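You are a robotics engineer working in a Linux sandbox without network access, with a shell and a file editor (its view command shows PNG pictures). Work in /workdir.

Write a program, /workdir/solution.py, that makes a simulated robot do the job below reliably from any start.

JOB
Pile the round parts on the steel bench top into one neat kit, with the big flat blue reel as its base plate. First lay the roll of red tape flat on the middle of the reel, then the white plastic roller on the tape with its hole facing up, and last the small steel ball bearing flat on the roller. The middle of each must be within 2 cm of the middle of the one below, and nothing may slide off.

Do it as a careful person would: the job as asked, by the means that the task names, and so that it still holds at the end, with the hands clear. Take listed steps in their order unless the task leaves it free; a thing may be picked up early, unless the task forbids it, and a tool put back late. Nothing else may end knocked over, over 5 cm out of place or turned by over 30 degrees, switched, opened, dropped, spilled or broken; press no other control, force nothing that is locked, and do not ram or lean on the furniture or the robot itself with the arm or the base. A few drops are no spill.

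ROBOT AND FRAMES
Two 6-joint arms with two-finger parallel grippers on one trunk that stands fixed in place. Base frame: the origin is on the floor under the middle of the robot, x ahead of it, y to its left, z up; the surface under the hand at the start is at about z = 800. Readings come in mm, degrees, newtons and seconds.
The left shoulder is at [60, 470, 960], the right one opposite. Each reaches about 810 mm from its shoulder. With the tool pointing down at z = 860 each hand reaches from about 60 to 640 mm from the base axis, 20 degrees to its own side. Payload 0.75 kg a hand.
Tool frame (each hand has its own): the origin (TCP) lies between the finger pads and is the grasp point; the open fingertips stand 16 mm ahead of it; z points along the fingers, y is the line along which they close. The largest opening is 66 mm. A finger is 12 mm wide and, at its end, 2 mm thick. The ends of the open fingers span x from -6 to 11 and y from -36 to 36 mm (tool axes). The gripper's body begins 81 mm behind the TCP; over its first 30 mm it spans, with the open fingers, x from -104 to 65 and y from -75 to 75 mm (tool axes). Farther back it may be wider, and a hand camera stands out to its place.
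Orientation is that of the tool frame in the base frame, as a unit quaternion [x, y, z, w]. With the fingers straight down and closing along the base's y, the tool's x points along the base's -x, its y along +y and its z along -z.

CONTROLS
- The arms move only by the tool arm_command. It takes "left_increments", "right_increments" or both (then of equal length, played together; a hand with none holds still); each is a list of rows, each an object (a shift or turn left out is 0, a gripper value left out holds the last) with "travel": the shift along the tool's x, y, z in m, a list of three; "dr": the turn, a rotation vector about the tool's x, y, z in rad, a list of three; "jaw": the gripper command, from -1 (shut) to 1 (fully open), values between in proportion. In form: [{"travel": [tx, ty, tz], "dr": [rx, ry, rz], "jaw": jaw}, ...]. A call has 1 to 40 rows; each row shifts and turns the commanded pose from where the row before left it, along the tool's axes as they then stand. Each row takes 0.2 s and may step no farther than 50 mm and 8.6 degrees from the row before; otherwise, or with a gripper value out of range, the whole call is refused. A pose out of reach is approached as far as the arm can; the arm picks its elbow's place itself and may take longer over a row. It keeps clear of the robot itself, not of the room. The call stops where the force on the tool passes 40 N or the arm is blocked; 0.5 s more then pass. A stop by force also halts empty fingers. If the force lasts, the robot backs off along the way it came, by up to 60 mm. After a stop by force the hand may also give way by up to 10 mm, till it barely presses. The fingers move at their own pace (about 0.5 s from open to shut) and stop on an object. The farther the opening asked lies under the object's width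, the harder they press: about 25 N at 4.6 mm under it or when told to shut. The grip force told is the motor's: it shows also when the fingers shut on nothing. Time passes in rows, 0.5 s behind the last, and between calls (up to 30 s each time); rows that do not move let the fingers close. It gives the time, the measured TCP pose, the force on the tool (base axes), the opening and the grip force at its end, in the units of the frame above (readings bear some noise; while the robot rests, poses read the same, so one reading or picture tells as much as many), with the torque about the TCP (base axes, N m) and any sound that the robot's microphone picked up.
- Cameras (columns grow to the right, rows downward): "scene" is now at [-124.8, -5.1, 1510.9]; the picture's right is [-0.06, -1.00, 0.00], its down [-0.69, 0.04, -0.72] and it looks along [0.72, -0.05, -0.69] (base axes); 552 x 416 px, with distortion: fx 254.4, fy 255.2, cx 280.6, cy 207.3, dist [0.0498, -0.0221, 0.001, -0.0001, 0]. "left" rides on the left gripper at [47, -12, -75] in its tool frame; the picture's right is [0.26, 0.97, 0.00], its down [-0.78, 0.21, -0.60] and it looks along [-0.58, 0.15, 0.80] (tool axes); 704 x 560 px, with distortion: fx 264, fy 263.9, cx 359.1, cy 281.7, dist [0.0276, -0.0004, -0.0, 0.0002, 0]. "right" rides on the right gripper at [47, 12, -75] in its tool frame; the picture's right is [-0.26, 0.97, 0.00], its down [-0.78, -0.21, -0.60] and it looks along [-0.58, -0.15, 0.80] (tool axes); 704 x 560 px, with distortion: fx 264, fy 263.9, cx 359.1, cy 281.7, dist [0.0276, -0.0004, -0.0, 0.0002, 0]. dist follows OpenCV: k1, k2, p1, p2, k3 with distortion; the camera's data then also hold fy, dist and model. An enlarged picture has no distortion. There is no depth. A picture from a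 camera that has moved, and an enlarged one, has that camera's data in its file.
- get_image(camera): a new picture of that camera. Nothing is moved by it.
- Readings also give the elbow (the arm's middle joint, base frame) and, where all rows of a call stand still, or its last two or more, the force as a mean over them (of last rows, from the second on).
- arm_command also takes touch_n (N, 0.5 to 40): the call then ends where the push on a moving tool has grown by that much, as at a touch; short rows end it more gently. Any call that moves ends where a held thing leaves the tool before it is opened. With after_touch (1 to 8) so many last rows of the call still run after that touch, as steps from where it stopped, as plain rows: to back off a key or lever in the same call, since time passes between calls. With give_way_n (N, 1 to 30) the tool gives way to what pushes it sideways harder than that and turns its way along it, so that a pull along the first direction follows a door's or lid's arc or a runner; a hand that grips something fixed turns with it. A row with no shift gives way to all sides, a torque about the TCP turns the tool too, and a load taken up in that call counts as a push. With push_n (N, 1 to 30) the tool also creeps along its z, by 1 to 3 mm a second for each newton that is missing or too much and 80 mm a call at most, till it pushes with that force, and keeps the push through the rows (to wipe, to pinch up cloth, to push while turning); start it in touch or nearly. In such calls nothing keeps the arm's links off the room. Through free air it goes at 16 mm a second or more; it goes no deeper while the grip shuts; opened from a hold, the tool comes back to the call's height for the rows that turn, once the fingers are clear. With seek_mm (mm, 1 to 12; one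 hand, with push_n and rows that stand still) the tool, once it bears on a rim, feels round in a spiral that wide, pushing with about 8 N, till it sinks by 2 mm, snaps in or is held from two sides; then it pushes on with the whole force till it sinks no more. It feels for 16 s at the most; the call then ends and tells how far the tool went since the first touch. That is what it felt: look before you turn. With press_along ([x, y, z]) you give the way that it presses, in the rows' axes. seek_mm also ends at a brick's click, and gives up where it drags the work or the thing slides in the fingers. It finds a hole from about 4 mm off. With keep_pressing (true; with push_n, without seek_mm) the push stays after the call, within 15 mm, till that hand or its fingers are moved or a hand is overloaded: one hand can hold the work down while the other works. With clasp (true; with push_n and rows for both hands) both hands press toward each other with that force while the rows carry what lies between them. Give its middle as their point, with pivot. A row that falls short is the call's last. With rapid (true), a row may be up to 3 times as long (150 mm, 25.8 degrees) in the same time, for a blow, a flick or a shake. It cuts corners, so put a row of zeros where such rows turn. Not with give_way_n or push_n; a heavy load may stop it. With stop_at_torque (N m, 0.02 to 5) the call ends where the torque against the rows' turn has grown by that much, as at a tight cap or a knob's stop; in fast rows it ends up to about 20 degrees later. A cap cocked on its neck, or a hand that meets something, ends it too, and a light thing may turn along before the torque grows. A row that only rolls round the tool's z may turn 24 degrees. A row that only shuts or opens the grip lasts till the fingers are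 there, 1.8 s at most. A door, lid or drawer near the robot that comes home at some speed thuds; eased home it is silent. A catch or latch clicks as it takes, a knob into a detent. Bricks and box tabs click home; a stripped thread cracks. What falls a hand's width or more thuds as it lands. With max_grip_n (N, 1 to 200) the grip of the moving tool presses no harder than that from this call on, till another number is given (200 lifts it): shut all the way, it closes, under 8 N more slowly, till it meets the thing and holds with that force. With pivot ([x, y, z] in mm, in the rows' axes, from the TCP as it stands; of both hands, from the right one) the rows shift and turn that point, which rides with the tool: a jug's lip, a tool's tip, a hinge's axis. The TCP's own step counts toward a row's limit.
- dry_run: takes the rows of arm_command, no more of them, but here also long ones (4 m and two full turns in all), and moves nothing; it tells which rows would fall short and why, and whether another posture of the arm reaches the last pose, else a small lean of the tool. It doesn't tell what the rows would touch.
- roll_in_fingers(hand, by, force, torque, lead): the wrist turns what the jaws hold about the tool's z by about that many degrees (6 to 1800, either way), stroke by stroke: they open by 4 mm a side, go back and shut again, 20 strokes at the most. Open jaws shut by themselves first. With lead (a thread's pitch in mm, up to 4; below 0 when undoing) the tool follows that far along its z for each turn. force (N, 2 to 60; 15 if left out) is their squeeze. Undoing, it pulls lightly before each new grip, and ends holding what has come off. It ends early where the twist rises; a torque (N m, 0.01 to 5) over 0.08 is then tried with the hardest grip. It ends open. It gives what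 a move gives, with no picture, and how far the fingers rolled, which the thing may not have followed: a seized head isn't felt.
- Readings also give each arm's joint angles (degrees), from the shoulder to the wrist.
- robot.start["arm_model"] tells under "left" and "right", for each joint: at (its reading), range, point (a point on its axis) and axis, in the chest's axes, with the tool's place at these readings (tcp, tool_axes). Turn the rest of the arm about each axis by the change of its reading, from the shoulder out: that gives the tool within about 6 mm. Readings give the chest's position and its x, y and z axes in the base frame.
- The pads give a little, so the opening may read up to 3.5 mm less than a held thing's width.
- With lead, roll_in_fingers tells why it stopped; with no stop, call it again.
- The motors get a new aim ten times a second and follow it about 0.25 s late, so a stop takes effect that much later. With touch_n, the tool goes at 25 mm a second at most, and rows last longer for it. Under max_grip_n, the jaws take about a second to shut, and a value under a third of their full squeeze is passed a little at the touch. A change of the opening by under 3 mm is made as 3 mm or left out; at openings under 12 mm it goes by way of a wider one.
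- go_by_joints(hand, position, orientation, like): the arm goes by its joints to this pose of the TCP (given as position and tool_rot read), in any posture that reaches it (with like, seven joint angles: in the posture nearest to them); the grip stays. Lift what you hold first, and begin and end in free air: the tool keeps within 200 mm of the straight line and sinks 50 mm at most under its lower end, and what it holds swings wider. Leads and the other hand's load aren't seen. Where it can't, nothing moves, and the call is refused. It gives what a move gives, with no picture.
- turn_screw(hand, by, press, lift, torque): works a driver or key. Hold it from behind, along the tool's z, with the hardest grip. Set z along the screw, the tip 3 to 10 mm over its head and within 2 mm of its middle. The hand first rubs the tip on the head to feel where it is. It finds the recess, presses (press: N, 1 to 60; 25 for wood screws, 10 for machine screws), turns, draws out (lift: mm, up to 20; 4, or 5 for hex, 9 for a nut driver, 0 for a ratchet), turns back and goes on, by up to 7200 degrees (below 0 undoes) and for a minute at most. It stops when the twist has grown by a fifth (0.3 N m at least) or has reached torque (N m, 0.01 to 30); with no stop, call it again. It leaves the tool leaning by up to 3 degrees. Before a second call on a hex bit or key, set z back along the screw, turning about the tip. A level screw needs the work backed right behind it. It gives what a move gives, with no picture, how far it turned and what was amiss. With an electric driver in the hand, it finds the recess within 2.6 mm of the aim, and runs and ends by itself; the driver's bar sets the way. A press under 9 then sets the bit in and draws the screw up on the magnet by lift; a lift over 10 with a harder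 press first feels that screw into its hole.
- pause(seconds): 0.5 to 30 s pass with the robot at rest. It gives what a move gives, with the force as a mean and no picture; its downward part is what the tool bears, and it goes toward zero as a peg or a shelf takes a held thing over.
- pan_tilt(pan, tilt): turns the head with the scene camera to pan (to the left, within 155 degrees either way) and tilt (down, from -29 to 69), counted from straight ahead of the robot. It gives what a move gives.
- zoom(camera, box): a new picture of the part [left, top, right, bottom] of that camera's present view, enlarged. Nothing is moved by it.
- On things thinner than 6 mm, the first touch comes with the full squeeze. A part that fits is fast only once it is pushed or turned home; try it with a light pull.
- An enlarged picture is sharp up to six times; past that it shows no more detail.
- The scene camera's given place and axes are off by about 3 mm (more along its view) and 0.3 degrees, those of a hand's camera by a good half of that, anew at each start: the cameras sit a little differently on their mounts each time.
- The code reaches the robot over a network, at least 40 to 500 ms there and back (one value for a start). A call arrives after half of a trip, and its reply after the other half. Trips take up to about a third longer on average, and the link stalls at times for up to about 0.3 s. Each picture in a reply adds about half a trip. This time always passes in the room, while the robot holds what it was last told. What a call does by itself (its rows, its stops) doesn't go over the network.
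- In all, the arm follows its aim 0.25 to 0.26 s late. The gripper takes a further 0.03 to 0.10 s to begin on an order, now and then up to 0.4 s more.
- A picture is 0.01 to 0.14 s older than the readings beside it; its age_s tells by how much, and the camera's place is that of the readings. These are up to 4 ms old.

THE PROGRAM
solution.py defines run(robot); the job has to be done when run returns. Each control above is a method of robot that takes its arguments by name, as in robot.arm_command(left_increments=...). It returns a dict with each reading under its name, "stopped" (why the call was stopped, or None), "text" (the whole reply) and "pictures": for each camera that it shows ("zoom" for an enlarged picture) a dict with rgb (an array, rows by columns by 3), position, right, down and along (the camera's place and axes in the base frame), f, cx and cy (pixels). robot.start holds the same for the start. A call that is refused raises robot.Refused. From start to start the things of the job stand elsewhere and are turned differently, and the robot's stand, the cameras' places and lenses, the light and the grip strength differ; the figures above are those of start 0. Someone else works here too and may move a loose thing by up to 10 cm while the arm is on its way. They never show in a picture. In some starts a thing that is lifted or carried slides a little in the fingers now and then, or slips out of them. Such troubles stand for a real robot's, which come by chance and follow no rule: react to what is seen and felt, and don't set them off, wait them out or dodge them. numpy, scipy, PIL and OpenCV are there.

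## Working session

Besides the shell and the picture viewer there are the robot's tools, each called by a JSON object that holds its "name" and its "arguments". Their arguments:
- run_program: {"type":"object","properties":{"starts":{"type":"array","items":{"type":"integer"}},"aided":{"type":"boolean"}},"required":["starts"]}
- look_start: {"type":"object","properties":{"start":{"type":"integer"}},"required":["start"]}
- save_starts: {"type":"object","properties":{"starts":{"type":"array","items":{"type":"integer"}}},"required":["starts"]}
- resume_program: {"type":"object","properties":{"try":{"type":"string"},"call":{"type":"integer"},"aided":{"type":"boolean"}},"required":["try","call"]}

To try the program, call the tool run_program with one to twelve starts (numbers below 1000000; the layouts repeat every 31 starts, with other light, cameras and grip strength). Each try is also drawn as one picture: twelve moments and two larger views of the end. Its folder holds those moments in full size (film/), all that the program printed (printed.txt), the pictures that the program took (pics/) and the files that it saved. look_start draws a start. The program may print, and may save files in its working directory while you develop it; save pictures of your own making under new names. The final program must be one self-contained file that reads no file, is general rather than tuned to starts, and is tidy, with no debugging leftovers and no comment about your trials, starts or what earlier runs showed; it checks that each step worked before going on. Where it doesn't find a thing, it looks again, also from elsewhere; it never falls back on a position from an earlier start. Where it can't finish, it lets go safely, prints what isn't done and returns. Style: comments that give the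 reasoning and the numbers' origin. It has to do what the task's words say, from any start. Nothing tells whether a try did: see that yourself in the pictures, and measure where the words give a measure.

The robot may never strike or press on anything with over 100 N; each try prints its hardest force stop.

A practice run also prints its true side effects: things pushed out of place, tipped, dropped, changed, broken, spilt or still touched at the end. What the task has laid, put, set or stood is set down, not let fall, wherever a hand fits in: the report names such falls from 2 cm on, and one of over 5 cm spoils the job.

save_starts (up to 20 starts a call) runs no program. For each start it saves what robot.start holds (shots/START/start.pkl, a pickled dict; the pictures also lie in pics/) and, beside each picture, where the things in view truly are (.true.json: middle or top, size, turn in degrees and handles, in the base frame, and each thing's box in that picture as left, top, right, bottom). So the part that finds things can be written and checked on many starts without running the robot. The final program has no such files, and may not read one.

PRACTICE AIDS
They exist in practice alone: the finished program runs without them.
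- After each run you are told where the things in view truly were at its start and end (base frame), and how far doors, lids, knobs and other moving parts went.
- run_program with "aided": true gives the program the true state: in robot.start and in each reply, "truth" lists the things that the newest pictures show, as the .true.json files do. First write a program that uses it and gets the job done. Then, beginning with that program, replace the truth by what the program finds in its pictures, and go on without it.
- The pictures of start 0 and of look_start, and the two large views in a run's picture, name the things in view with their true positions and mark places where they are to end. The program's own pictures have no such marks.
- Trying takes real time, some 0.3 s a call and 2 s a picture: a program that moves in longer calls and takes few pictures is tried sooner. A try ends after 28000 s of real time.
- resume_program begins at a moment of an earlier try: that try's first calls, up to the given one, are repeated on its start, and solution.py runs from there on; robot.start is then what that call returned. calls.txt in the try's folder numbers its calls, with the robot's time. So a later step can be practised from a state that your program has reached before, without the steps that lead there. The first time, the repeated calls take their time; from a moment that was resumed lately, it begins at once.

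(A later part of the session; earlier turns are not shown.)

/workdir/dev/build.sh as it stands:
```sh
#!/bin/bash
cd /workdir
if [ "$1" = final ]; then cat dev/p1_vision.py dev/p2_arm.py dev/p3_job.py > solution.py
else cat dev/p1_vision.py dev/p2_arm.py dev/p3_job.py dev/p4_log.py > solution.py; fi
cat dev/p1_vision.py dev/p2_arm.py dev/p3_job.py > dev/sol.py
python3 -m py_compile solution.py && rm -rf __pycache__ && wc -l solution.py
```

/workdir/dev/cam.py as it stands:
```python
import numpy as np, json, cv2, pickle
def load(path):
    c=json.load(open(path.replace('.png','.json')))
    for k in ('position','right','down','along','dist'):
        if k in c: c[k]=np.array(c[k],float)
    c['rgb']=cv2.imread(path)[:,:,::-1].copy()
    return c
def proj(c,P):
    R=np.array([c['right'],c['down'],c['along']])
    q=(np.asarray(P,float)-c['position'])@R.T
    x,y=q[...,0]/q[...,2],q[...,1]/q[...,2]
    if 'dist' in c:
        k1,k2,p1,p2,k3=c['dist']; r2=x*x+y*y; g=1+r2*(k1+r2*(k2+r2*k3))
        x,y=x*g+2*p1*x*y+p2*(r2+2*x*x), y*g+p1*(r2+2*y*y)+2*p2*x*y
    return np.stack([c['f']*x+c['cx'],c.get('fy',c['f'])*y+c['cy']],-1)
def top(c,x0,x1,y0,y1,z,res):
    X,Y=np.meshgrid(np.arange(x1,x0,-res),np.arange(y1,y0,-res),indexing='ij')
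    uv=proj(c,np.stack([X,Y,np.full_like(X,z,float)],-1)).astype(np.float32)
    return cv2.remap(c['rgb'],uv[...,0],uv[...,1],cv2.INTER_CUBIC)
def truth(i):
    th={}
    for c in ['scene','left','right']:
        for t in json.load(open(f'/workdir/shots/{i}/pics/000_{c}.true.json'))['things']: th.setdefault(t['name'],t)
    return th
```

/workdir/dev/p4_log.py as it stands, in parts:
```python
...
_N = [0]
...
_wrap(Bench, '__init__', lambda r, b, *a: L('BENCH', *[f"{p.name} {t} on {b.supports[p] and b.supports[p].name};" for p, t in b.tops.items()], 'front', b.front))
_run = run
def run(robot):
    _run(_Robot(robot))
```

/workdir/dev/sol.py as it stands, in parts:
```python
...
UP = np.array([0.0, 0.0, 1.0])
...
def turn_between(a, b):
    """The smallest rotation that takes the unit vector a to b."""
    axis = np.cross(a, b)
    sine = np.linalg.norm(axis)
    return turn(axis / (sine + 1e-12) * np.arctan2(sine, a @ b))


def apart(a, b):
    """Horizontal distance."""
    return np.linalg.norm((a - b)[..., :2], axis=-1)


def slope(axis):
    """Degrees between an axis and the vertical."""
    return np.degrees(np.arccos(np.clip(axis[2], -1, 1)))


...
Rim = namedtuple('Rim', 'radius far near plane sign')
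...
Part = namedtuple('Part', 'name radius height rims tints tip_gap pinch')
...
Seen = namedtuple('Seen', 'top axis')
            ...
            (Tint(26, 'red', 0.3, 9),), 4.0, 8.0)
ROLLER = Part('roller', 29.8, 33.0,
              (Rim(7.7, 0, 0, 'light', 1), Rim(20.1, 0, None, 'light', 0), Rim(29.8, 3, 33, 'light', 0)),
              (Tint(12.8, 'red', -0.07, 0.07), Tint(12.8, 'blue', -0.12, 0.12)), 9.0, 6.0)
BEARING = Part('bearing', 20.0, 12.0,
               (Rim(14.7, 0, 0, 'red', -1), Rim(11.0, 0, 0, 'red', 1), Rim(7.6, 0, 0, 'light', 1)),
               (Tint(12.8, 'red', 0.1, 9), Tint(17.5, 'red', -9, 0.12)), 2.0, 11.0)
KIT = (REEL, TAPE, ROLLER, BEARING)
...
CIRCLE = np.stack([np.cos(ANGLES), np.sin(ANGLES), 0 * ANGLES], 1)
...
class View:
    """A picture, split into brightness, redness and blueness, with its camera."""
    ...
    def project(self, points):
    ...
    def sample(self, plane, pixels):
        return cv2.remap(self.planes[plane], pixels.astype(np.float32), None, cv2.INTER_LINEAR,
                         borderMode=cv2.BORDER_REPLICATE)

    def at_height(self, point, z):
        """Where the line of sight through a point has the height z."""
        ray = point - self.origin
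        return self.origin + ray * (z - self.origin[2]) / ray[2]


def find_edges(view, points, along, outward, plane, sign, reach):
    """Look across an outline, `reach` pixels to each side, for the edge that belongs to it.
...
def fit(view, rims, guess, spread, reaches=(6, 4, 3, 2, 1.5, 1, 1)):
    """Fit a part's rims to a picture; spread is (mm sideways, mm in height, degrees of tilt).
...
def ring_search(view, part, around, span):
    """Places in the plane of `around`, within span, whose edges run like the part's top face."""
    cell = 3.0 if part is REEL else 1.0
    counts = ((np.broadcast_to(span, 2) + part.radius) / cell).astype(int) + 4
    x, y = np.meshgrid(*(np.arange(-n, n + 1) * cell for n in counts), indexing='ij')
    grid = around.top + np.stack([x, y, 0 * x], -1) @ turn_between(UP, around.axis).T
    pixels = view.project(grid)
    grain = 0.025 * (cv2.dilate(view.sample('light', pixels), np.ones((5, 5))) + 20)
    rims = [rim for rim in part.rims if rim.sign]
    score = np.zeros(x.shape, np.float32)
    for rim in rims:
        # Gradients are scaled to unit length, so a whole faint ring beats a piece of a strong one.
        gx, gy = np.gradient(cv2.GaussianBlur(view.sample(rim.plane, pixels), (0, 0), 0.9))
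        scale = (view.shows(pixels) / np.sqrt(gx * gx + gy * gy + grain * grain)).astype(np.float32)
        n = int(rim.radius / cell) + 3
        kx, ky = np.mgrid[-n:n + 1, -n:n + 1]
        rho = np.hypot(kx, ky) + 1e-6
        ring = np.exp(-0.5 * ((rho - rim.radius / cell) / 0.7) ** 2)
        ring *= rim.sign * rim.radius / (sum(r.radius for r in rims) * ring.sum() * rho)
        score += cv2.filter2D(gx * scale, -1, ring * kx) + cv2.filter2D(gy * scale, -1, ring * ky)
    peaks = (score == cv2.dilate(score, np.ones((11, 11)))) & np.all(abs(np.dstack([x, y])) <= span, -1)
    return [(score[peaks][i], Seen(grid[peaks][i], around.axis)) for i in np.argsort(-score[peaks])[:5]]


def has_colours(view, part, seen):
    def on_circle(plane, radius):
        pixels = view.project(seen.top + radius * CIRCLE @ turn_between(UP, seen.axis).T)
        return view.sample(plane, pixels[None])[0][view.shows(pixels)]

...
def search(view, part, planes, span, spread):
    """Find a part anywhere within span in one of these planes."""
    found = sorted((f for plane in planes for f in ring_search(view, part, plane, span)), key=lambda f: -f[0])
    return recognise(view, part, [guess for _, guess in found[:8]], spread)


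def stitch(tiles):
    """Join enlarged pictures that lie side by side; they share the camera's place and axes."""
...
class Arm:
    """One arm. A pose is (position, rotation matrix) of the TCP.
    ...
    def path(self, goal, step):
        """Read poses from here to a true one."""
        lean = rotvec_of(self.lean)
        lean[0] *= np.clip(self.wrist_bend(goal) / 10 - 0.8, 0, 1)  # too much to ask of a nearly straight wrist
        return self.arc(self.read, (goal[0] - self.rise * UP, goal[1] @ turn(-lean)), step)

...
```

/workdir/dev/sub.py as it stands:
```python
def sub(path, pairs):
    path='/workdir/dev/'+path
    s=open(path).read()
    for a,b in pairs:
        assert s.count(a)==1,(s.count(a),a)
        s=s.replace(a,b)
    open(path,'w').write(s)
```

View /tmp/m.png

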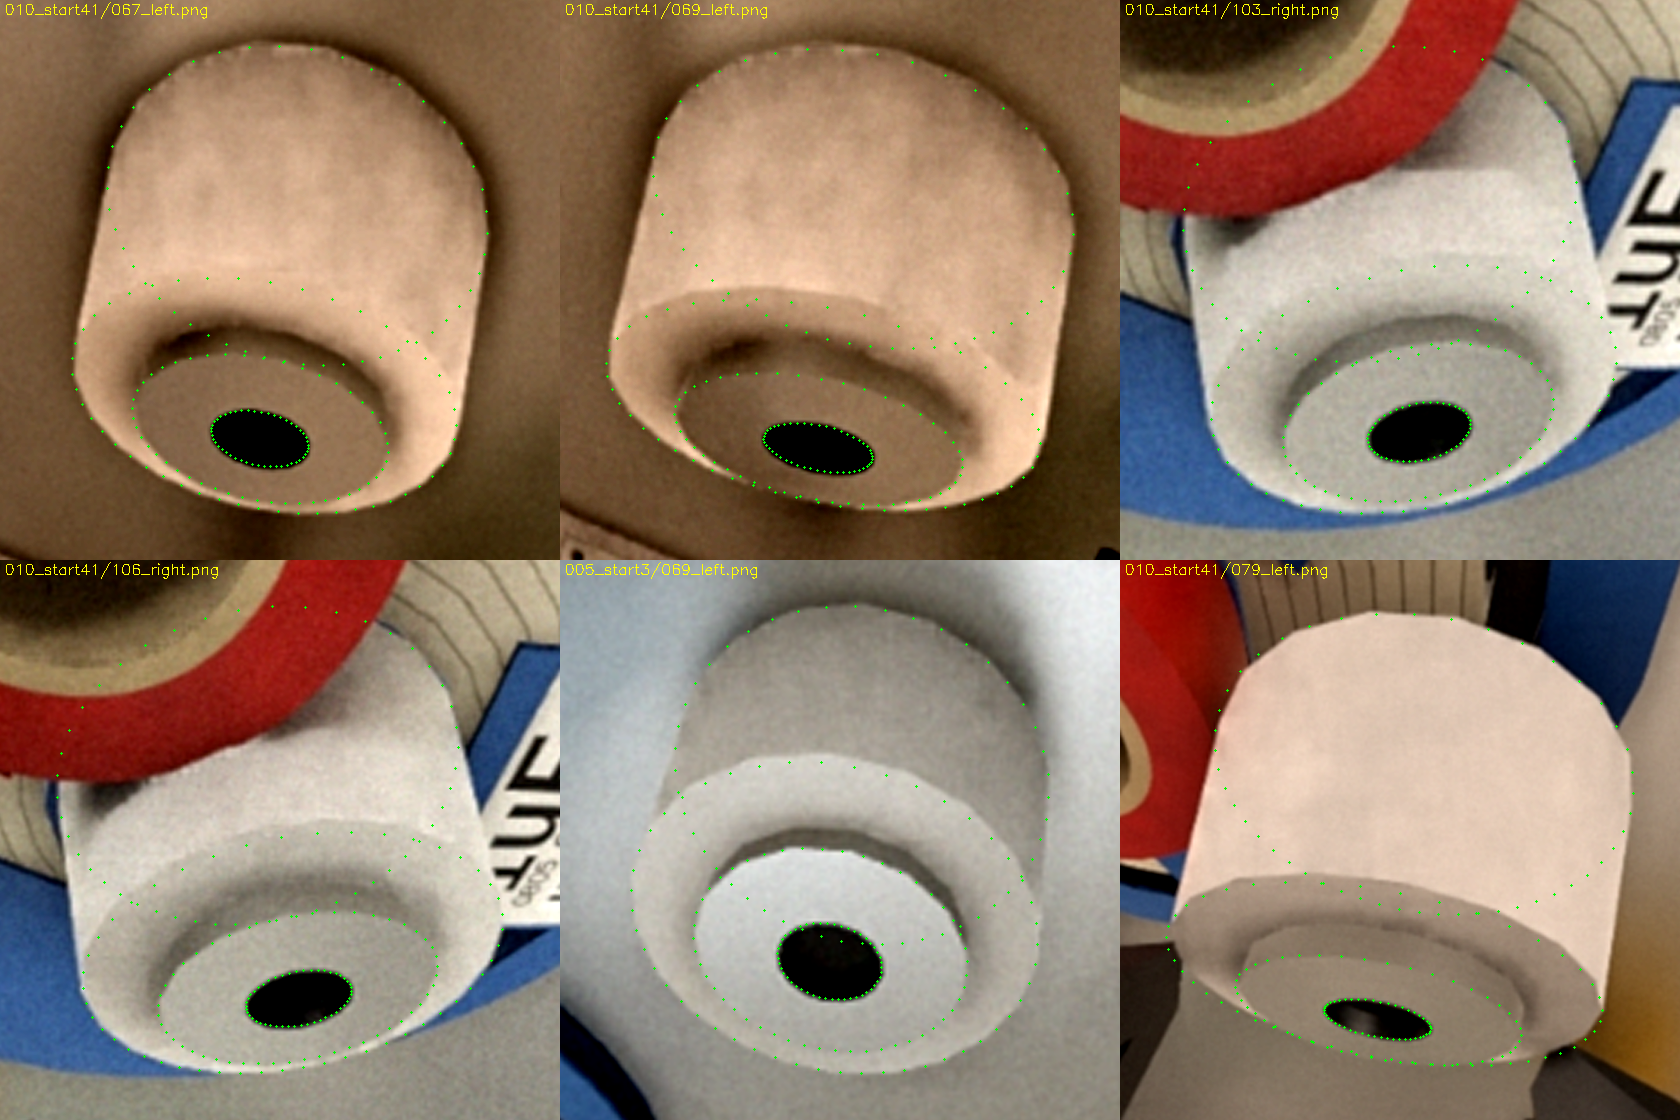

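```bash
cd /workdir; cat > /tmp/shape.py <<'E'
import sys,glob,time,pickle; sys.path.insert(0,'dev')
from sol import *
from cam import load
from scipy.optimize import least_squares
np.set_printoptions(precision=2,suppress=True,linewidth=200)
D=[]
for f in sorted(glob.glob('runs/010_*/pics/*_left.png')+glob.glob('runs/010_*/pics/*_right.png'))+sorted(glob.glob('runs/005_*/pics/*_left.png'))[1::3]:
    if '000_' in f: continue
    pic=load(f); v=View(pic)
    c=v.origin+v.axes[2]*100; 
    s=search(v,ROLLER,[Seen(np.r_[c[:2],z],UP) for z in (833,845,864,885)],70,(15,10,6))
    if s is None or np.linalg.norm(s.top-v.origin)>200: continue
    D.append([v,s,f])
print(len(D))
def rims(p): return (Rim(p[0],0,0,'light',1),Rim(p[1],0,None,'light',0),Rim(29.8,p[2],p[2],'light',0),Rim(29.8,None,p[3],'light',0))
p=np.array([7.7,20.1,4,33.])
def pts(v,s,rim):
    out=CIRCLE@turn_between(UP,s.axis).T; facing=out@(v.origin-s.top)>rim.radius
    use=np.where(facing,rim.near is not None,rim.far is not None); out=out[use]
    return s.top+rim.radius*out-np.where(facing,rim.near or 0,rim.far or 0)[use][:,None]*s.axis,out
for it in range(8):
    H=np.zeros((4,4)); g=np.zeros(4); sh=[]
    for d in D:
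        v,s,f=d; s,share=fit(v,rims(p),s,(15,10,6),(2,1.5,1)); d[1]=s; sh.append(share)
        J=[];r=[];w=[]
        for k,rim in enumerate(rims(p)):
            P,out=pts(v,s,rim); n,off,wt=find_edges(v,P,np.cross(s.axis,out),out,rim.plane,rim.sign,3)
            fr=turn_between(UP,s.axis).T[:2]
            mv=[np.tile(e,(len(P),1)) for e in np.eye(3)]+[np.cross(a,P-s.top)*np.radians(1) for a in fr]+[(out if k<2 else -np.tile(s.axis,(len(P),1)))*(j==k) for j in range(4)]
            J.append(np.stack([np.sum((v.project(P+0.1*m)-v.project(P))*n,1)/0.1 for m in mv],1)); r.append(off); w.append(wt/(1+(off/1.2)**2)**2)
        J,r,w=np.vstack(J),np.concatenate(r),np.concatenate(w); A=(J.T*w)@J; b=J.T@(w*r)
        K=A[5:,:5]@np.linalg.inv(A[:5,:5]); H+=A[5:,5:]-K@A[:5,5:]; g+=b[5:]-K@b[:5]
    p=p+np.linalg.solve(H,g); print(p,np.mean(sh,0))
for v,s,f in D: print(f[5:],s.top.round(1),(s.axis[:2]*57).round(1))
E
python3 /tmp/shape.py
```

```text
40
[ 7.65 19.89  3.96 33.45] [0.97 0.7  0.76 0.66]
[ 7.65 19.79  3.94 33.7 ] [0.97 0.77 0.77 0.75]
[ 7.65 19.75  3.93 33.81] [0.98 0.79 0.77 0.78]
[ 7.65 19.74  3.93 33.85] [0.98 0.79 0.77 0.78]
[ 7.65 19.74  3.93 33.87] [0.98 0.8  0.77 0.78]
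[ 7.65 19.73  3.93 33.88] [0.98 0.79 0.77 0.78]
[ 7.65 19.73  3.93 33.88] [0.98 0.8  0.77 0.78]
[ 7.65 19.73  3.93 33.88] [0.98 0.79 0.77 0.78]
010_start29/pics/066_left.png [460.  130.7 836. ] [1.3 3.1]
010_start29/pics/069_left.png [461.  131.5 836.4] [1.3 3. ]
010_start29/pics/071_left.png [461.5 133.2 836.4] [1.  3.1]
010_start29/pics/073_left.png [461.5 133.7 836.4] [1.  3.1]
010_start29/pics/075_left.png [461.1 133.  836.2] [1.2 3. ]
010_start29/pics/080_left.png [481.5 -32.6 888.9] [2.  2.8]
010_start29/pics/083_left.png [426.2 -70.9 885.5] [3.2 3.7]
010_start29/pics/117_right.png [424.  -75.7 863.9] [-1.3  1.2]
010_start3/pics/049_left.png [478.6 153.7 833.8] [-1.4 -0.8]
010_start3/pics/052_left.png [478.1 153.  834.2] [-1.5 -0.6]
010_start3/pics/054_left.png [476.5 153.3 833.4] [-1.4 -0.9]
010_start3/pics/056_left.png [475.8 153.  833.4] [-1.4 -1. ]
010_start3/pics/061_left.png [564.4  23.9 887.4] [-0.8 -1.7]
010_start3/pics/064_left.png [502.9 -15.4 884.8] [1.5 0.5]
010_start3/pics/098_right.png [520.5 -18.7 862.2] [-0.8  0.1]
010_start41/pics/067_left.png [484.6 275.5 829.4] [0.9 1.6]
010_start41/pics/069_left.png [484.7 276.2 830.3] [0.8 1.7]
010_start41/pics/071_left.png [484.6 277.3 830.3] [0.9 1.7]
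010_start41/pics/074_left.png [480.  272.8 832. ] [1.9 3.2]
010_start41/pics/079_left.png [608.3  38.7 869.8] [ 1.8 -0.2]
010_start41/pics/081_left.png [570.2 -11.5 868.5] [-1.5  1.6]
010_start41/pics/103_right.png [570.5 -10.3 843.8] [-0.1  0.9]
010_start41/pics/106_right.png [570.3 -10.  844. ] [-0.3  0.8]
010_start41/pics/108_right.png [570.   -9.5 843.8] [-0.2  0.9]
010_start41/pics/110_right.png [569.5  -9.5 844.2] [-0.   0.9]
010_start41/pics/112_right.png [569.4  -9.3 844. ] [-0.1  0.8]
010_start41/pics/115_right.png [569.9  -9.5 844.2] [-0.1  0.9]
010_start41/pics/119_right.png [378.8  89.4 850.9] [-0.3  1.1]
010_start41/pics/175_right.png [380.2  88.6 827.5] [-0.   1.7]
010_start41/pics/177_right.png [380.8  89.  827.7] [-0.2  1.8]
010_start41/pics/194_right.png [381.   91.  831.3] [-0.5  0.6]
010_start41/pics/196_right.png [380.2  91.2 832. ] [-0.4  0.4]
010_start41/pics/198_right.png [379.4  91.3 831.8] [-0.5  0.5]
010_start41/pics/200_right.png [379.5  91.6 831.8] [-0.3  0.5]
010_start41/pics/204_right.png [525.8  39.2 885.2] [ 0.2 -0.1]
010_start41/pics/207_right.png [573.9  -5.9 884.1] [-0.8  0.3]
005_start3/pics/083_left.png [477.2 145.3 838.8] [-2.   1.1]
005_start3/pics/100_left.png [476.9 145.4 839. ] [-1.9  1.1]
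005_start3/pics/117_left.png [477.1 145.2 838.6] [-2.   1.1]
005_start3/pics/124_left.png [475.9 145.6 839.7] [-1.9  1.2]
```

```bash
cd /workdir; python3 - <<'E'
import sys; sys.path.insert(0,'dev')
from sub import sub
sub('p1_vision.py',[
("""ROLLER = Part('roller', 29.8, 33.0,
              (Rim(7.7, 0, 0, 'light', 1), Rim(20.1, 0, None, 'light', 0), Rim(29.8, 3, 33, 'light', 0)),
""","""ROLLER = Part('roller', 29.8, 30.0,
              (Rim(7.65, -3.9, -3.9, 'light', 1), Rim(19.75, -3.9, None, 'light', 0),
               Rim(29.8, 0, 0, 'light', 0), Rim(29.8, None, 30, 'light', 0)),
"""),
("""               (Rim(14.7, 0, 0, 'red', -1), Rim(11.0, 0, 0, 'red', 1), Rim(7.6, 0, 0, 'light', 1)),
""","""               (Rim(7.6, 0, 0, 'light', 1), Rim(14.7, 0, 0, 'red', -1), Rim(11.0, 0, 0, 'red', 1),
                Rim(19.9, 0, 12, 'light', 0)),
"""),
("""    pixels = view.project(grid)
    grain = 0.025 * (cv2.dilate(view.sample('light', pixels), np.ones((5, 5))) + 20)
""","""    pixels = view.project(grid - part.rims[0].far * around.axis)
    grain = 0.025 * (cv2.dilate(view.sample('light', pixels), np.ones((5, 5))) + 20)
"""),
("""        pixels = view.project(seen.top + radius * CIRCLE @ turn_between(UP, seen.axis).T)
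""","""        middle = seen.top - part.rims[0].far * seen.axis
        pixels = view.project(middle + radius * CIRCLE @ turn_between(UP, seen.axis).T)
"""),
])
sub('p4_log.py',[
("_run = run\n","""_C = []
_K = dict(hand=-1, survey=-1)
_v0 = Arm.view
def _v1(arm):
    _K['hand'] += 1
    return _v0(arm)
Arm.view = _v1
def _keep(kind, robot, view, **k):
    _C.append(dict(kind=kind, n=dict(_K), call=_N[0], origin=view.origin.copy(), axes=view.axes.copy(), truth=getattr(robot, 'truth', None), **k)); pickle.dump(_C, open('looks.pkl', 'wb'))
_l0 = Arm.locate
def _l1(arm, view, part, known, *a, **k):
    _keep('locate', arm.robot, view, part=part.name, known=tuple(known), a=a)
    return _l0(arm, view, part, known, *a, **k)
Arm.locate = _l1
_i0 = in_hand
def in_hand(arm, view, part, held):
    _keep('held', arm.robot, view, part=part.name, held=tuple(held), pose=arm.pose)
    return _i0(arm, view, part, held)
_p0 = photograph
def photograph(robot, *a):
    _K['survey'] += 1
    view = _p0(robot, *a)
    robot.get_image(camera='scene') if False else None
    _keep('survey', robot, view)
    return view
_run = run
"""),
])
E
dev/build.sh
cat > /tmp/t4.py <<'E'
import sys,glob,time,pickle; sys.path.insert(0,'dev')
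from sol import *
from cam import load
np.set_printoptions(precision=2,suppress=True,linewidth=200)
def tints(view,part,seen):
    def on(plane,radius):
        px=view.project(seen.top-part.rims[0].far*seen.axis+radius*CIRCLE@turn_between(UP,seen.axis).T); return view.sample(plane,px[None])[0]
    return np.array([np.median(on(t.plane,t.radius)/(on('light',t.radius)+10)) for t in part.tints]), np.array([np.percentile(on('light',r),[10,50,90]) for r in (4,12.8,17.5,25)]).round().astype(int).ravel()
v=View(load('runs/010_start41/pics/229_left.png')); s,sh=fit(v,BEARING.rims,Seen(np.array([339,-82,812.]),UP),(15,10,4)); print(s,sh,tints(v,BEARING,s))
for d in sorted(glob.glob('runs/010_*'))+sorted(glob.glob('runs/00[67]_*')):
    fs=sorted(glob.glob(d+'/pics/*_zoom.png'))
    for i in range(0,min(len(fs),24),3):
        v=stitch([load(f) for f in fs[i:i+3]])
        planes=[Seen(np.array([530,0,800.+z]),UP) for z in (20,65)]
        part=ROLLER
        found=sorted((f for plane in planes for f in ring_search(v,part,plane,(260,560))),key=lambda f:-f[0])
        got=[]
        for sc,g in found[:8]:
            s,sh=fit(v,part.rims,g,(20,20,6))
            if sh[0]>0.55 and sh.mean()>0.5 and has_colours(v,part,s):
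                t=v.at_height(s.top,830)
                if any(apart(t,q)<10 for q in got): continue
                got.append(t); print(d[5:],i//3,round(float(sc),2),s.top.round(),round(slope(s.axis)),sh,*tints(v,part,s))
E
python3 /tmp/t4.py
```

```text
989 solution.py
Seen(top=array([337.62, -80.94, 813.78]), axis=array([-0.02,  0.01,  1.  ])) [1.   0.96 0.86 0.51] (array([ 0.07, -0.02], dtype=float32), array([ 25,  35,  46, 102, 131, 150, 169, 210, 229,  79, 180, 234]))
010_start29 0 0.99 [461. 132. 827.] 0 [1.   0.94 0.79 1.  ] [ 0.   -0.01] [  6   8  10 127 129 130 128 129 131 117 140 148]
010_start29 1 0.99 [462. 132. 827.] 0 [1.   0.94 0.82 1.  ] [ 0.   -0.01] [  7   9  12 131 133 133 132 133 134 120 142 151]
010_start29 2 0.99 [462. 132. 827.] 0 [1.   0.92 0.81 1.  ] [ 0.   -0.01] [  6   8  11 131 132 133 131 133 134 120 142 151]
010_start29 3 0.99 [427. -72. 861.] 0 [1.   0.75 0.92 1.  ] [ 0.   -0.01] [  5   8  10 135 135 136 135 136 138 126 137 149]
010_start3 0 0.99 [476. 148. 834.] 1 [1.   0.97 0.99 0.8 ] [-0.01  0.04] [ 19  23  27 146 149 151 144 148 153 156 170 177]
010_start3 1 0.99 [477. 148. 833.] 1 [1.   0.97 0.99 0.8 ] [-0.02  0.04] [ 21  27  31 155 157 160 153 157 163 167 178 186]
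010_start3 2 0.99 [514. -24. 868.] 0 [1.   0.78 0.88 1.  ] [-0.01  0.04] [ 20  34  37 167 171 175 167 171 176 165 175 186]
010_start41 0 0.99 [492. 283. 824.] 0 [1.   0.97 0.72 1.  ] [-0.01  0.02] [ 12  13  16 105 107 109 103 106 109 111 136 149]
010_start41 1 0.99 [491. 283. 824.] 0 [1.   0.97 0.69 1.  ] [-0.01  0.02] [ 12  14  17 106 110 114 105 111 113 119 138 150]
010_start41 2 0.99 [491. 283. 824.] 0 [1.   0.97 0.67 1.  ] [-0.01  0.02] [ 12  16  17 106 110 113 106 110 113 120 137 150]
010_start41 3 0.99 [579. -10. 830.] 1 [1.   0.78 0.56 0.77] [ 0.   -0.01] [ 12  14  16 133 135 138 133 136 140 118 129 145]
010_start41 4 0.99 [385.  92. 823.] 1 [1.   0.86 0.88 0.94] [-0.01  0.04] [ 20  27  31 166 174 182 164 174 185 139 152 164]
010_start41 5 0.99 [385.  92. 822.] 0 [1.   0.89 0.86 0.91] [-0.01  0.04] [ 19  26  33 167 174 182 164 174 184 139 152 164]
010_start41 6 0.99 [385.  92. 823.] 0 [1.   0.95 0.85 0.91] [-0.01  0.04] [ 19  25  32 167 174 182 163 175 186 140 153 164]
010_start41 7 0.99 [575.  -7. 856.] 1 [1.   0.78 0.86 1.  ] [ 0.   -0.01] [ 13  16  19 136 138 139 136 138 140 119 129 146]
006_start15 0 0.99 [616. 270. 831.] 0 [1.   0.95 0.78 1.  ] [ 0.01 -0.02] [  6   8  10 124 125 126 124 126 127 112 136 151]
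006_start35 0 0.99 [347. 165. 834.] 0 [1.   0.86 0.78 1.  ] [-0.    0.01] [  9  11  14 117 119 119 116 118 119 137 157 168]
006_start41 0 0.99 [492. 283. 824.] 0 [1.   0.92 0.72 1.  ] [-0.01  0.02] [ 10  14  18 106 107 110 105 107 112 111 137 150]
007_start19 0 0.98 [513. 134. 830.] 1 [1.   0.89 0.96 0.69] [-0.01  0.02] [ 25  31  37 147 150 155 147 151 155 160 167 177]
007_start19 0 0.82 [ 666. -461.  829.] 8 [0.69 0.47 0.42 0.6 ] [ 0.01 -0.  ] [ 11  12  16  18  57 159  29  55 135  36  54  83]
007_start24 0 0.99 [404.  80. 837.] 1 [1.   0.92 1.   0.86] [-0.01  0.04] [ 30  38  43 154 161 165 151 161 169 171 185 194]
007_start43 0 0.99 [507.  45. 830.] 0 [1.   0.95 0.86 1.  ] [ 0. -0.] [  6   7  10 105 106 107 105 106 107 117 129 137]
007_start52 0 0.99 [462.  84. 829.] 1 [1.   0.78 1.   0.91] [-0.01  0.04] [ 26  36  40 153 159 165 151 158 168 155 167 174]
007_start60 0 0.99 [461. 128. 821.] 0 [1.   0.94 0.94 0.77] [-0.01  0.03] [ 12  15  16 138 138 139 136 138 140 148 164 173]
007_start75 0 0.99 [369. 111. 832.] 0 [1.   0.94 1.   0.85] [-0.02  0.04] [ 36  45  51 173 180 187 169 181 193 191 204 214]
```

```bash
cd /workdir; cat dev/build.sh; cat dev/p1_vision.py
```

```text
#!/bin/bash
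cd /workdir
if [ "$1" = final ]; then cat dev/p1_vision.py dev/p2_arm.py dev/p3_job.py > solution.py
else cat dev/p1_vision.py dev/p2_arm.py dev/p3_job.py dev/p4_log.py > solution.py; fi
cat dev/p1_vision.py dev/p2_arm.py dev/p3_job.py > dev/sol.py
python3 -m py_compile solution.py && rm -rf __pycache__ && wc -l solution.py
"""Pile tape, roller and bearing on the reel.

The head camera surveys the bench and tells what is to be done next. The arm's readings are
millimetres and degrees off, while the gripper is only 4 mm wider than the tape, so every
grasp and set-down is steered by the hand's own camera: the parts are cylinders of known
size, and one picture of their rims gives their place and the hand's true lean.
Lengths are in mm, in the base frame unless a name says otherwise.
"""
from collections import namedtuple

import cv2
import numpy as np
from scipy.spatial.transform import Rotation

BENCH = 800.0  # height of the bench top, from the robot's description
UP = np.array([0.0, 0.0, 1.0])


class Trouble(Exception):
    """A step did not work: the hands withdraw and the bench is surveyed anew."""


def unit(v):
    return v / (np.linalg.norm(v, axis=-1, keepdims=True) + 1e-12)


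def turn(rotvec):
    return Rotation.from_rotvec(rotvec).as_matrix()


def rotvec_of(matrix):
    return Rotation.from_matrix(matrix).as_rotvec()


def turn_between(a, b):
    """The smallest rotation that takes the unit vector a to b."""
    axis = np.cross(a, b)
    sine = np.linalg.norm(axis)
    return turn(axis / (sine + 1e-12) * np.arctan2(sine, a @ b))


def apart(a, b):
    """Horizontal distance."""
    return np.linalg.norm((a - b)[..., :2], axis=-1)


def slope(axis):
    """Degrees between an axis and the vertical."""
    return np.degrees(np.arccos(np.clip(axis[2], -1, 1)))


# ---------------------------------------------------------------------------- the parts

# A circular edge of a part. It lies `far` below the top face on the side away from the camera
# and `near` below it on the camera's side (a silhouette changes to the bottom rim there; None:
# not usable). Going outward, the picture's `plane` rises (sign 1), falls (-1) or does either (0).
Rim = namedtuple('Rim', 'radius far near plane sign')
# The range of `plane` on a circle of the top face, as a share of the brightness there.
Tint = namedtuple('Tint', 'radius plane low high')
# tip_gap: the fingertips stay this far above the part's underside, and so pinch it about at
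# its middle. pinch: the part's axis crosses the pads this far ahead of the TCP.
Part = namedtuple('Part', 'name radius height rims tints tip_gap pinch')
# The middle of a part's top face, and the direction in which that face looks.
Seen = namedtuple('Seen', 'top axis')

# All sizes were measured in enlarged pictures; each part's most telling rim comes first.
REEL = Part('reel', 88.7, 12.0,
            (Rim(88.7, 0, 12, 'blue', -1), Rim(6.3, 0, 0, 'blue', 1)),
            (Tint(81, 'blue', 0.15, 9),), None, None)
TAPE = Part('tape', 31.0, 19.0,
            (Rim(20.4, 0, 0, 'red', 1), Rim(17.25, 0, 0, 'light', 1), Rim(30.9, 0, 19, 'red', -1)),
            (Tint(26, 'red', 0.3, 9),), 4.0, 8.0)
ROLLER = Part('roller', 29.8, 30.0,
              (Rim(7.65, -3.9, -3.9, 'light', 1), Rim(19.75, -3.9, None, 'light', 0),
               Rim(29.8, 0, 0, 'light', 0), Rim(29.8, None, 30, 'light', 0)),
              (Tint(12.8, 'red', -0.07, 0.07), Tint(12.8, 'blue', -0.12, 0.12)), 9.0, 6.0)
BEARING = Part('bearing', 20.0, 12.0,
               (Rim(7.6, 0, 0, 'light', 1), Rim(14.7, 0, 0, 'red', -1), Rim(11.0, 0, 0, 'red', 1),
                Rim(19.9, 0, 12, 'light', 0)),
               (Tint(12.8, 'red', 0.1, 9), Tint(17.5, 'red', -9, 0.12)), 2.0, 11.0)
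KIT = (REEL, TAPE, ROLLER, BEARING)

ANGLES = np.linspace(0, 2 * np.pi, 72, endpoint=False)
CIRCLE = np.stack([np.cos(ANGLES), np.sin(ANGLES), 0 * ANGLES], 1)


# ---------------------------------------------------------------------------- pictures

class View:
    """A picture, split into brightness, redness and blueness, with its camera."""

    def __init__(self, picture):
        self.origin = np.array(picture['position'], float)
        self.axes = turn(rotvec_of(np.array([picture[k] for k in ('right', 'down', 'along')])))
        self.focal = np.array([picture['f'], picture.get('fy', picture['f'])])
        self.centre = np.array([picture['cx'], picture['cy']])
        self.distortion = picture.get('dist', np.zeros(5))
        rgb = cv2.GaussianBlur(np.asarray(picture['rgb'], np.float32), (0, 0), 0.8)
        self.size = np.array(rgb.shape[1::-1])
        # Most of what is neither dark, burnt out nor strongly coloured is the grey bench,
        # so its median colour is the camera's cast.
        some = rgb[::4, ::4].reshape(-1, 3)
        low, high = some.min(1), some.max(1)
        grey = some[(low > 0.72 * high) & (low > 50) & (high < 245)]
        if len(grey) > 100:
            rgb /= np.median(grey / grey.mean(1, keepdims=True), 0)
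        r, g, b = cv2.split(rgb)
        self.planes = {'light': (r + g + b) / 3, 'red': r - g, 'blue': b - r}

    def project(self, points):
        q = (points - self.origin) @ self.axes.T
        depth = np.maximum(q[..., 2], 1.0)
        x, y = np.clip(q[..., 0] / depth, -2, 2), np.clip(q[..., 1] / depth, -2, 2)
        k1, k2, p1, p2, k3 = self.distortion
        rr = x * x + y * y
        gain = 1 + rr * (k1 + rr * (k2 + rr * k3))
        xy = np.stack([x * gain + 2 * p1 * x * y + p2 * (rr + 2 * x * x),
                       y * gain + 2 * p2 * x * y + p1 * (rr + 2 * y * y)], -1)
        return xy * self.focal + self.centre

    def shows(self, pixels):
        return np.all((pixels >= 1) & (pixels <= self.size - 2), -1)

    def sample(self, plane, pixels):
        return cv2.remap(self.planes[plane], pixels.astype(np.float32), None, cv2.INTER_LINEAR,
                         borderMode=cv2.BORDER_REPLICATE)

    def at_height(self, point, z):
        """Where the line of sight through a point has the height z."""
        ray = point - self.origin
        return self.origin + ray * (z - self.origin[2]) / ray[2]


def find_edges(view, points, along, outward, plane, sign, reach):
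    """Look across an outline, `reach` pixels to each side, for the edge that belongs to it.

    Gives the outline's normals in the picture, the edges' offsets along them and their weights.
    """
    pixels = view.project(points)
    normal = unit(view.project(points + 0.2 * along) - pixels)[:, ::-1] * [1, -1]
    normal *= np.where(np.sum(normal * (view.project(points + 0.2 * outward) - pixels), 1) < 0, -1, 1)[:, None]
    steps = np.arange(-np.ceil(reach) - 1.5, np.ceil(reach) + 1.6, 0.5)
    lines = pixels[:, None] + steps[:, None] * normal[:, None]
    profile = view.sample(plane, lines)
    change = (profile[:, 4:] - profile[:, :-4]) / (view.sample('light', lines).max(1, keepdims=True) + 20)
    change = change * sign if sign else abs(change)
    before, here, after, at = change[:, :-2], change[:, 1:-1], change[:, 2:], steps[3:-3]
    peaks = here * ((here >= before) & (here > after))
    best = np.arange(len(points)), np.argmax(peaks * np.exp(-0.5 * (at / reach) ** 2), 1)
    curve = np.minimum(before[best] - 2 * here[best] + after[best], -1e-9)
    offset = at[best[1]] + np.clip(0.25 * (before[best] - after[best]) / curve, -0.5, 0.5)
    # Grain makes changes of up to about 2 % of the brightness; from 10 % on an edge is sure.
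    weight = np.minimum(peaks[best] / 0.1, 1) * (peaks[best] > 0.025) * view.shows(pixels)
    return normal, offset, weight


def edge_step(view, points, moves, edges, spread, drift, reach):
    """One robust least-squares step that brings an outline onto its edges.

    moves: how the points shift per unit of each unknown; spread: how far each unknown may be
    from its first guess; drift: how far it is by now. Gives the step and the misses in pixels.
    """
    normal, offset, weight = edges
    pixels = view.project(points)
    gain = np.stack([np.sum((view.project(points + 0.1 * m) - pixels) * normal, 1) / 0.1 for m in moves], 1)
    prior = 1 / np.asarray(spread, float) ** 2
    step = np.zeros(len(moves))
    for width in (reach / 2, reach / 3, reach / 4):
        trust = weight / (1 + ((offset - gain @ step) / max(width, 0.6)) ** 2) ** 2
        step = np.linalg.solve((gain.T * trust) @ gain + np.diag(prior), gain.T @ (trust * offset) - prior * drift)
    return step, np.where(weight > 0, abs(offset - gain @ step), np.inf)


def fit(view, rims, guess, spread, reaches=(6, 4, 3, 2, 1.5, 1, 1)):
    """Fit a part's rims to a picture; spread is (mm sideways, mm in height, degrees of tilt).

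    Gives the pose and, for each rim, the share of it in the picture that lies on an edge.
    """
    top, axis = guess
    for reach in reaches:
        frame = turn_between(UP, axis)
        per_mm = view.focal[0] / np.linalg.norm(top - view.origin)
        pixels = max(2.5, reach * per_mm)
        spokes, edges = [], []
        for rim in rims:
            out = CIRCLE @ frame.T
            facing = out @ (view.origin - top) > rim.radius
            usable = np.where(facing, rim.near is not None, rim.far is not None)
            out, depth = out[usable], np.where(facing, rim.near or 0, rim.far or 0)[usable]
            spokes.append(rim.radius * out - depth[:, None] * axis)
            edges.append(find_edges(view, top + spokes[-1], np.cross(axis, out), out, rim.plane, rim.sign, pixels))
        every, sideways = np.vstack(spokes), frame.T[:2]
        moves = [*np.eye(3), *(np.cross(s, every) * np.radians(1) for s in sideways)]
        drift = np.r_[top - guess.top, np.degrees(sideways @ np.cross(guess.axis, axis))]
        step, miss = edge_step(view, top + every, moves, [np.concatenate(e) for e in zip(*edges)],
                               np.repeat(spread, (2, 1, 2)), drift, pixels)
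        top, axis = top + step[:3], turn(np.radians(step[3:]) @ sideways) @ axis
    hits = np.split(miss < max(1.0, 0.35 * per_mm), np.cumsum([len(s) for s in spokes])[:-1])
    shown = [max(view.shows(view.project(top + s)).sum(), len(s) / 2, 1) for s in spokes]
    return Seen(top, axis), np.array([h.sum() for h in hits]) / shown


def ring_search(view, part, around, span):
    """Places in the plane of `around`, within span, whose edges run like the part's top face."""
    cell = 3.0 if part is REEL else 1.0
    counts = ((np.broadcast_to(span, 2) + part.radius) / cell).astype(int) + 4
    x, y = np.meshgrid(*(np.arange(-n, n + 1) * cell for n in counts), indexing='ij')
    grid = around.top + np.stack([x, y, 0 * x], -1) @ turn_between(UP, around.axis).T
    pixels = view.project(grid - part.rims[0].far * around.axis)
    grain = 0.025 * (cv2.dilate(view.sample('light', pixels), np.ones((5, 5))) + 20)
    rims = [rim for rim in part.rims if rim.sign]
    score = np.zeros(x.shape, np.float32)
    for rim in rims:
        # Gradients are scaled to unit length, so a whole faint ring beats a piece of a strong one.
        gx, gy = np.gradient(cv2.GaussianBlur(view.sample(rim.plane, pixels), (0, 0), 0.9))
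        scale = (view.shows(pixels) / np.sqrt(gx * gx + gy * gy + grain * grain)).astype(np.float32)
        n = int(rim.radius / cell) + 3
        kx, ky = np.mgrid[-n:n + 1, -n:n + 1]
        rho = np.hypot(kx, ky) + 1e-6
        ring = np.exp(-0.5 * ((rho - rim.radius / cell) / 0.7) ** 2)
        ring *= rim.sign * rim.radius / (sum(r.radius for r in rims) * ring.sum() * rho)
        score += cv2.filter2D(gx * scale, -1, ring * kx) + cv2.filter2D(gy * scale, -1, ring * ky)
    peaks = (score == cv2.dilate(score, np.ones((11, 11)))) & np.all(abs(np.dstack([x, y])) <= span, -1)
    return [(score[peaks][i], Seen(grid[peaks][i], around.axis)) for i in np.argsort(-score[peaks])[:5]]


def has_colours(view, part, seen):
    def on_circle(plane, radius):
        middle = seen.top - part.rims[0].far * seen.axis
        pixels = view.project(middle + radius * CIRCLE @ turn_between(UP, seen.axis).T)
        return view.sample(plane, pixels[None])[0][view.shows(pixels)]

    for tint in part.tints:
        share = on_circle(tint.plane, tint.radius) / (on_circle('light', tint.radius) + 10)
        if np.sum((tint.low < share) & (share < tint.high)) <= 0.35 * len(share):
            return False
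    # The roller's hole is dark.
    return part is not ROLLER or np.median(on_circle('light', 4)) < 0.6 * np.median(on_circle('light', 12))


def recognise(view, part, guesses, spread):
    """The best fit from these guesses that has the part's rims and colours, or None."""
    best, best_share = None, 0
    for guess in guesses:
        seen, shares = fit(view, part.rims, guess, spread)
        # Fingers hide up to a third of a small part, and twice as much of the reel.
        enough = shares[0] > 0.3 if part is REEL else shares[0] > 0.55 and shares.mean() > 0.5
        if enough and shares.mean() > best_share and has_colours(view, part, seen):
            best, best_share = seen, shares.mean()
    return best


def search(view, part, planes, span, spread):
    """Find a part anywhere within span in one of these planes."""
    found = sorted((f for plane in planes for f in ring_search(view, part, plane, span)), key=lambda f: -f[0])
    return recognise(view, part, [guess for _, guess in found[:8]], spread)


def stitch(tiles):
    """Join enlarged pictures that lie side by side; they share the camera's place and axes."""
    first, last = tiles[0], tiles[-1]
    height, width = first['rgb'].shape[:2]
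    total = int((width - 2 - last['cx']) * first['f'] / last['f'] + first['cx'])
    rgb = np.zeros((height - 2, total, 3), np.float32)
    for tile in tiles:
        k = first['f'] / tile['f']
        shift = np.array([[k, 0, first['cx'] - k * tile['cx']], [0, k, first['cy'] - k * tile['cy']]])
        warped = cv2.warpAffine(tile['rgb'].astype(np.float32), shift, (total, height - 2),
                                flags=cv2.INTER_CUBIC, borderMode=cv2.BORDER_REPLICATE)
        # A slow blend, lest a seam be taken for the edge of a thing.
        share = 1 if tile is first else np.clip((np.arange(total) - shift[0, 2]) / 16, 0, 1)[:, None]
        rgb += share * (warped - rgb)
    return View({**first, 'rgb': rgb})
```

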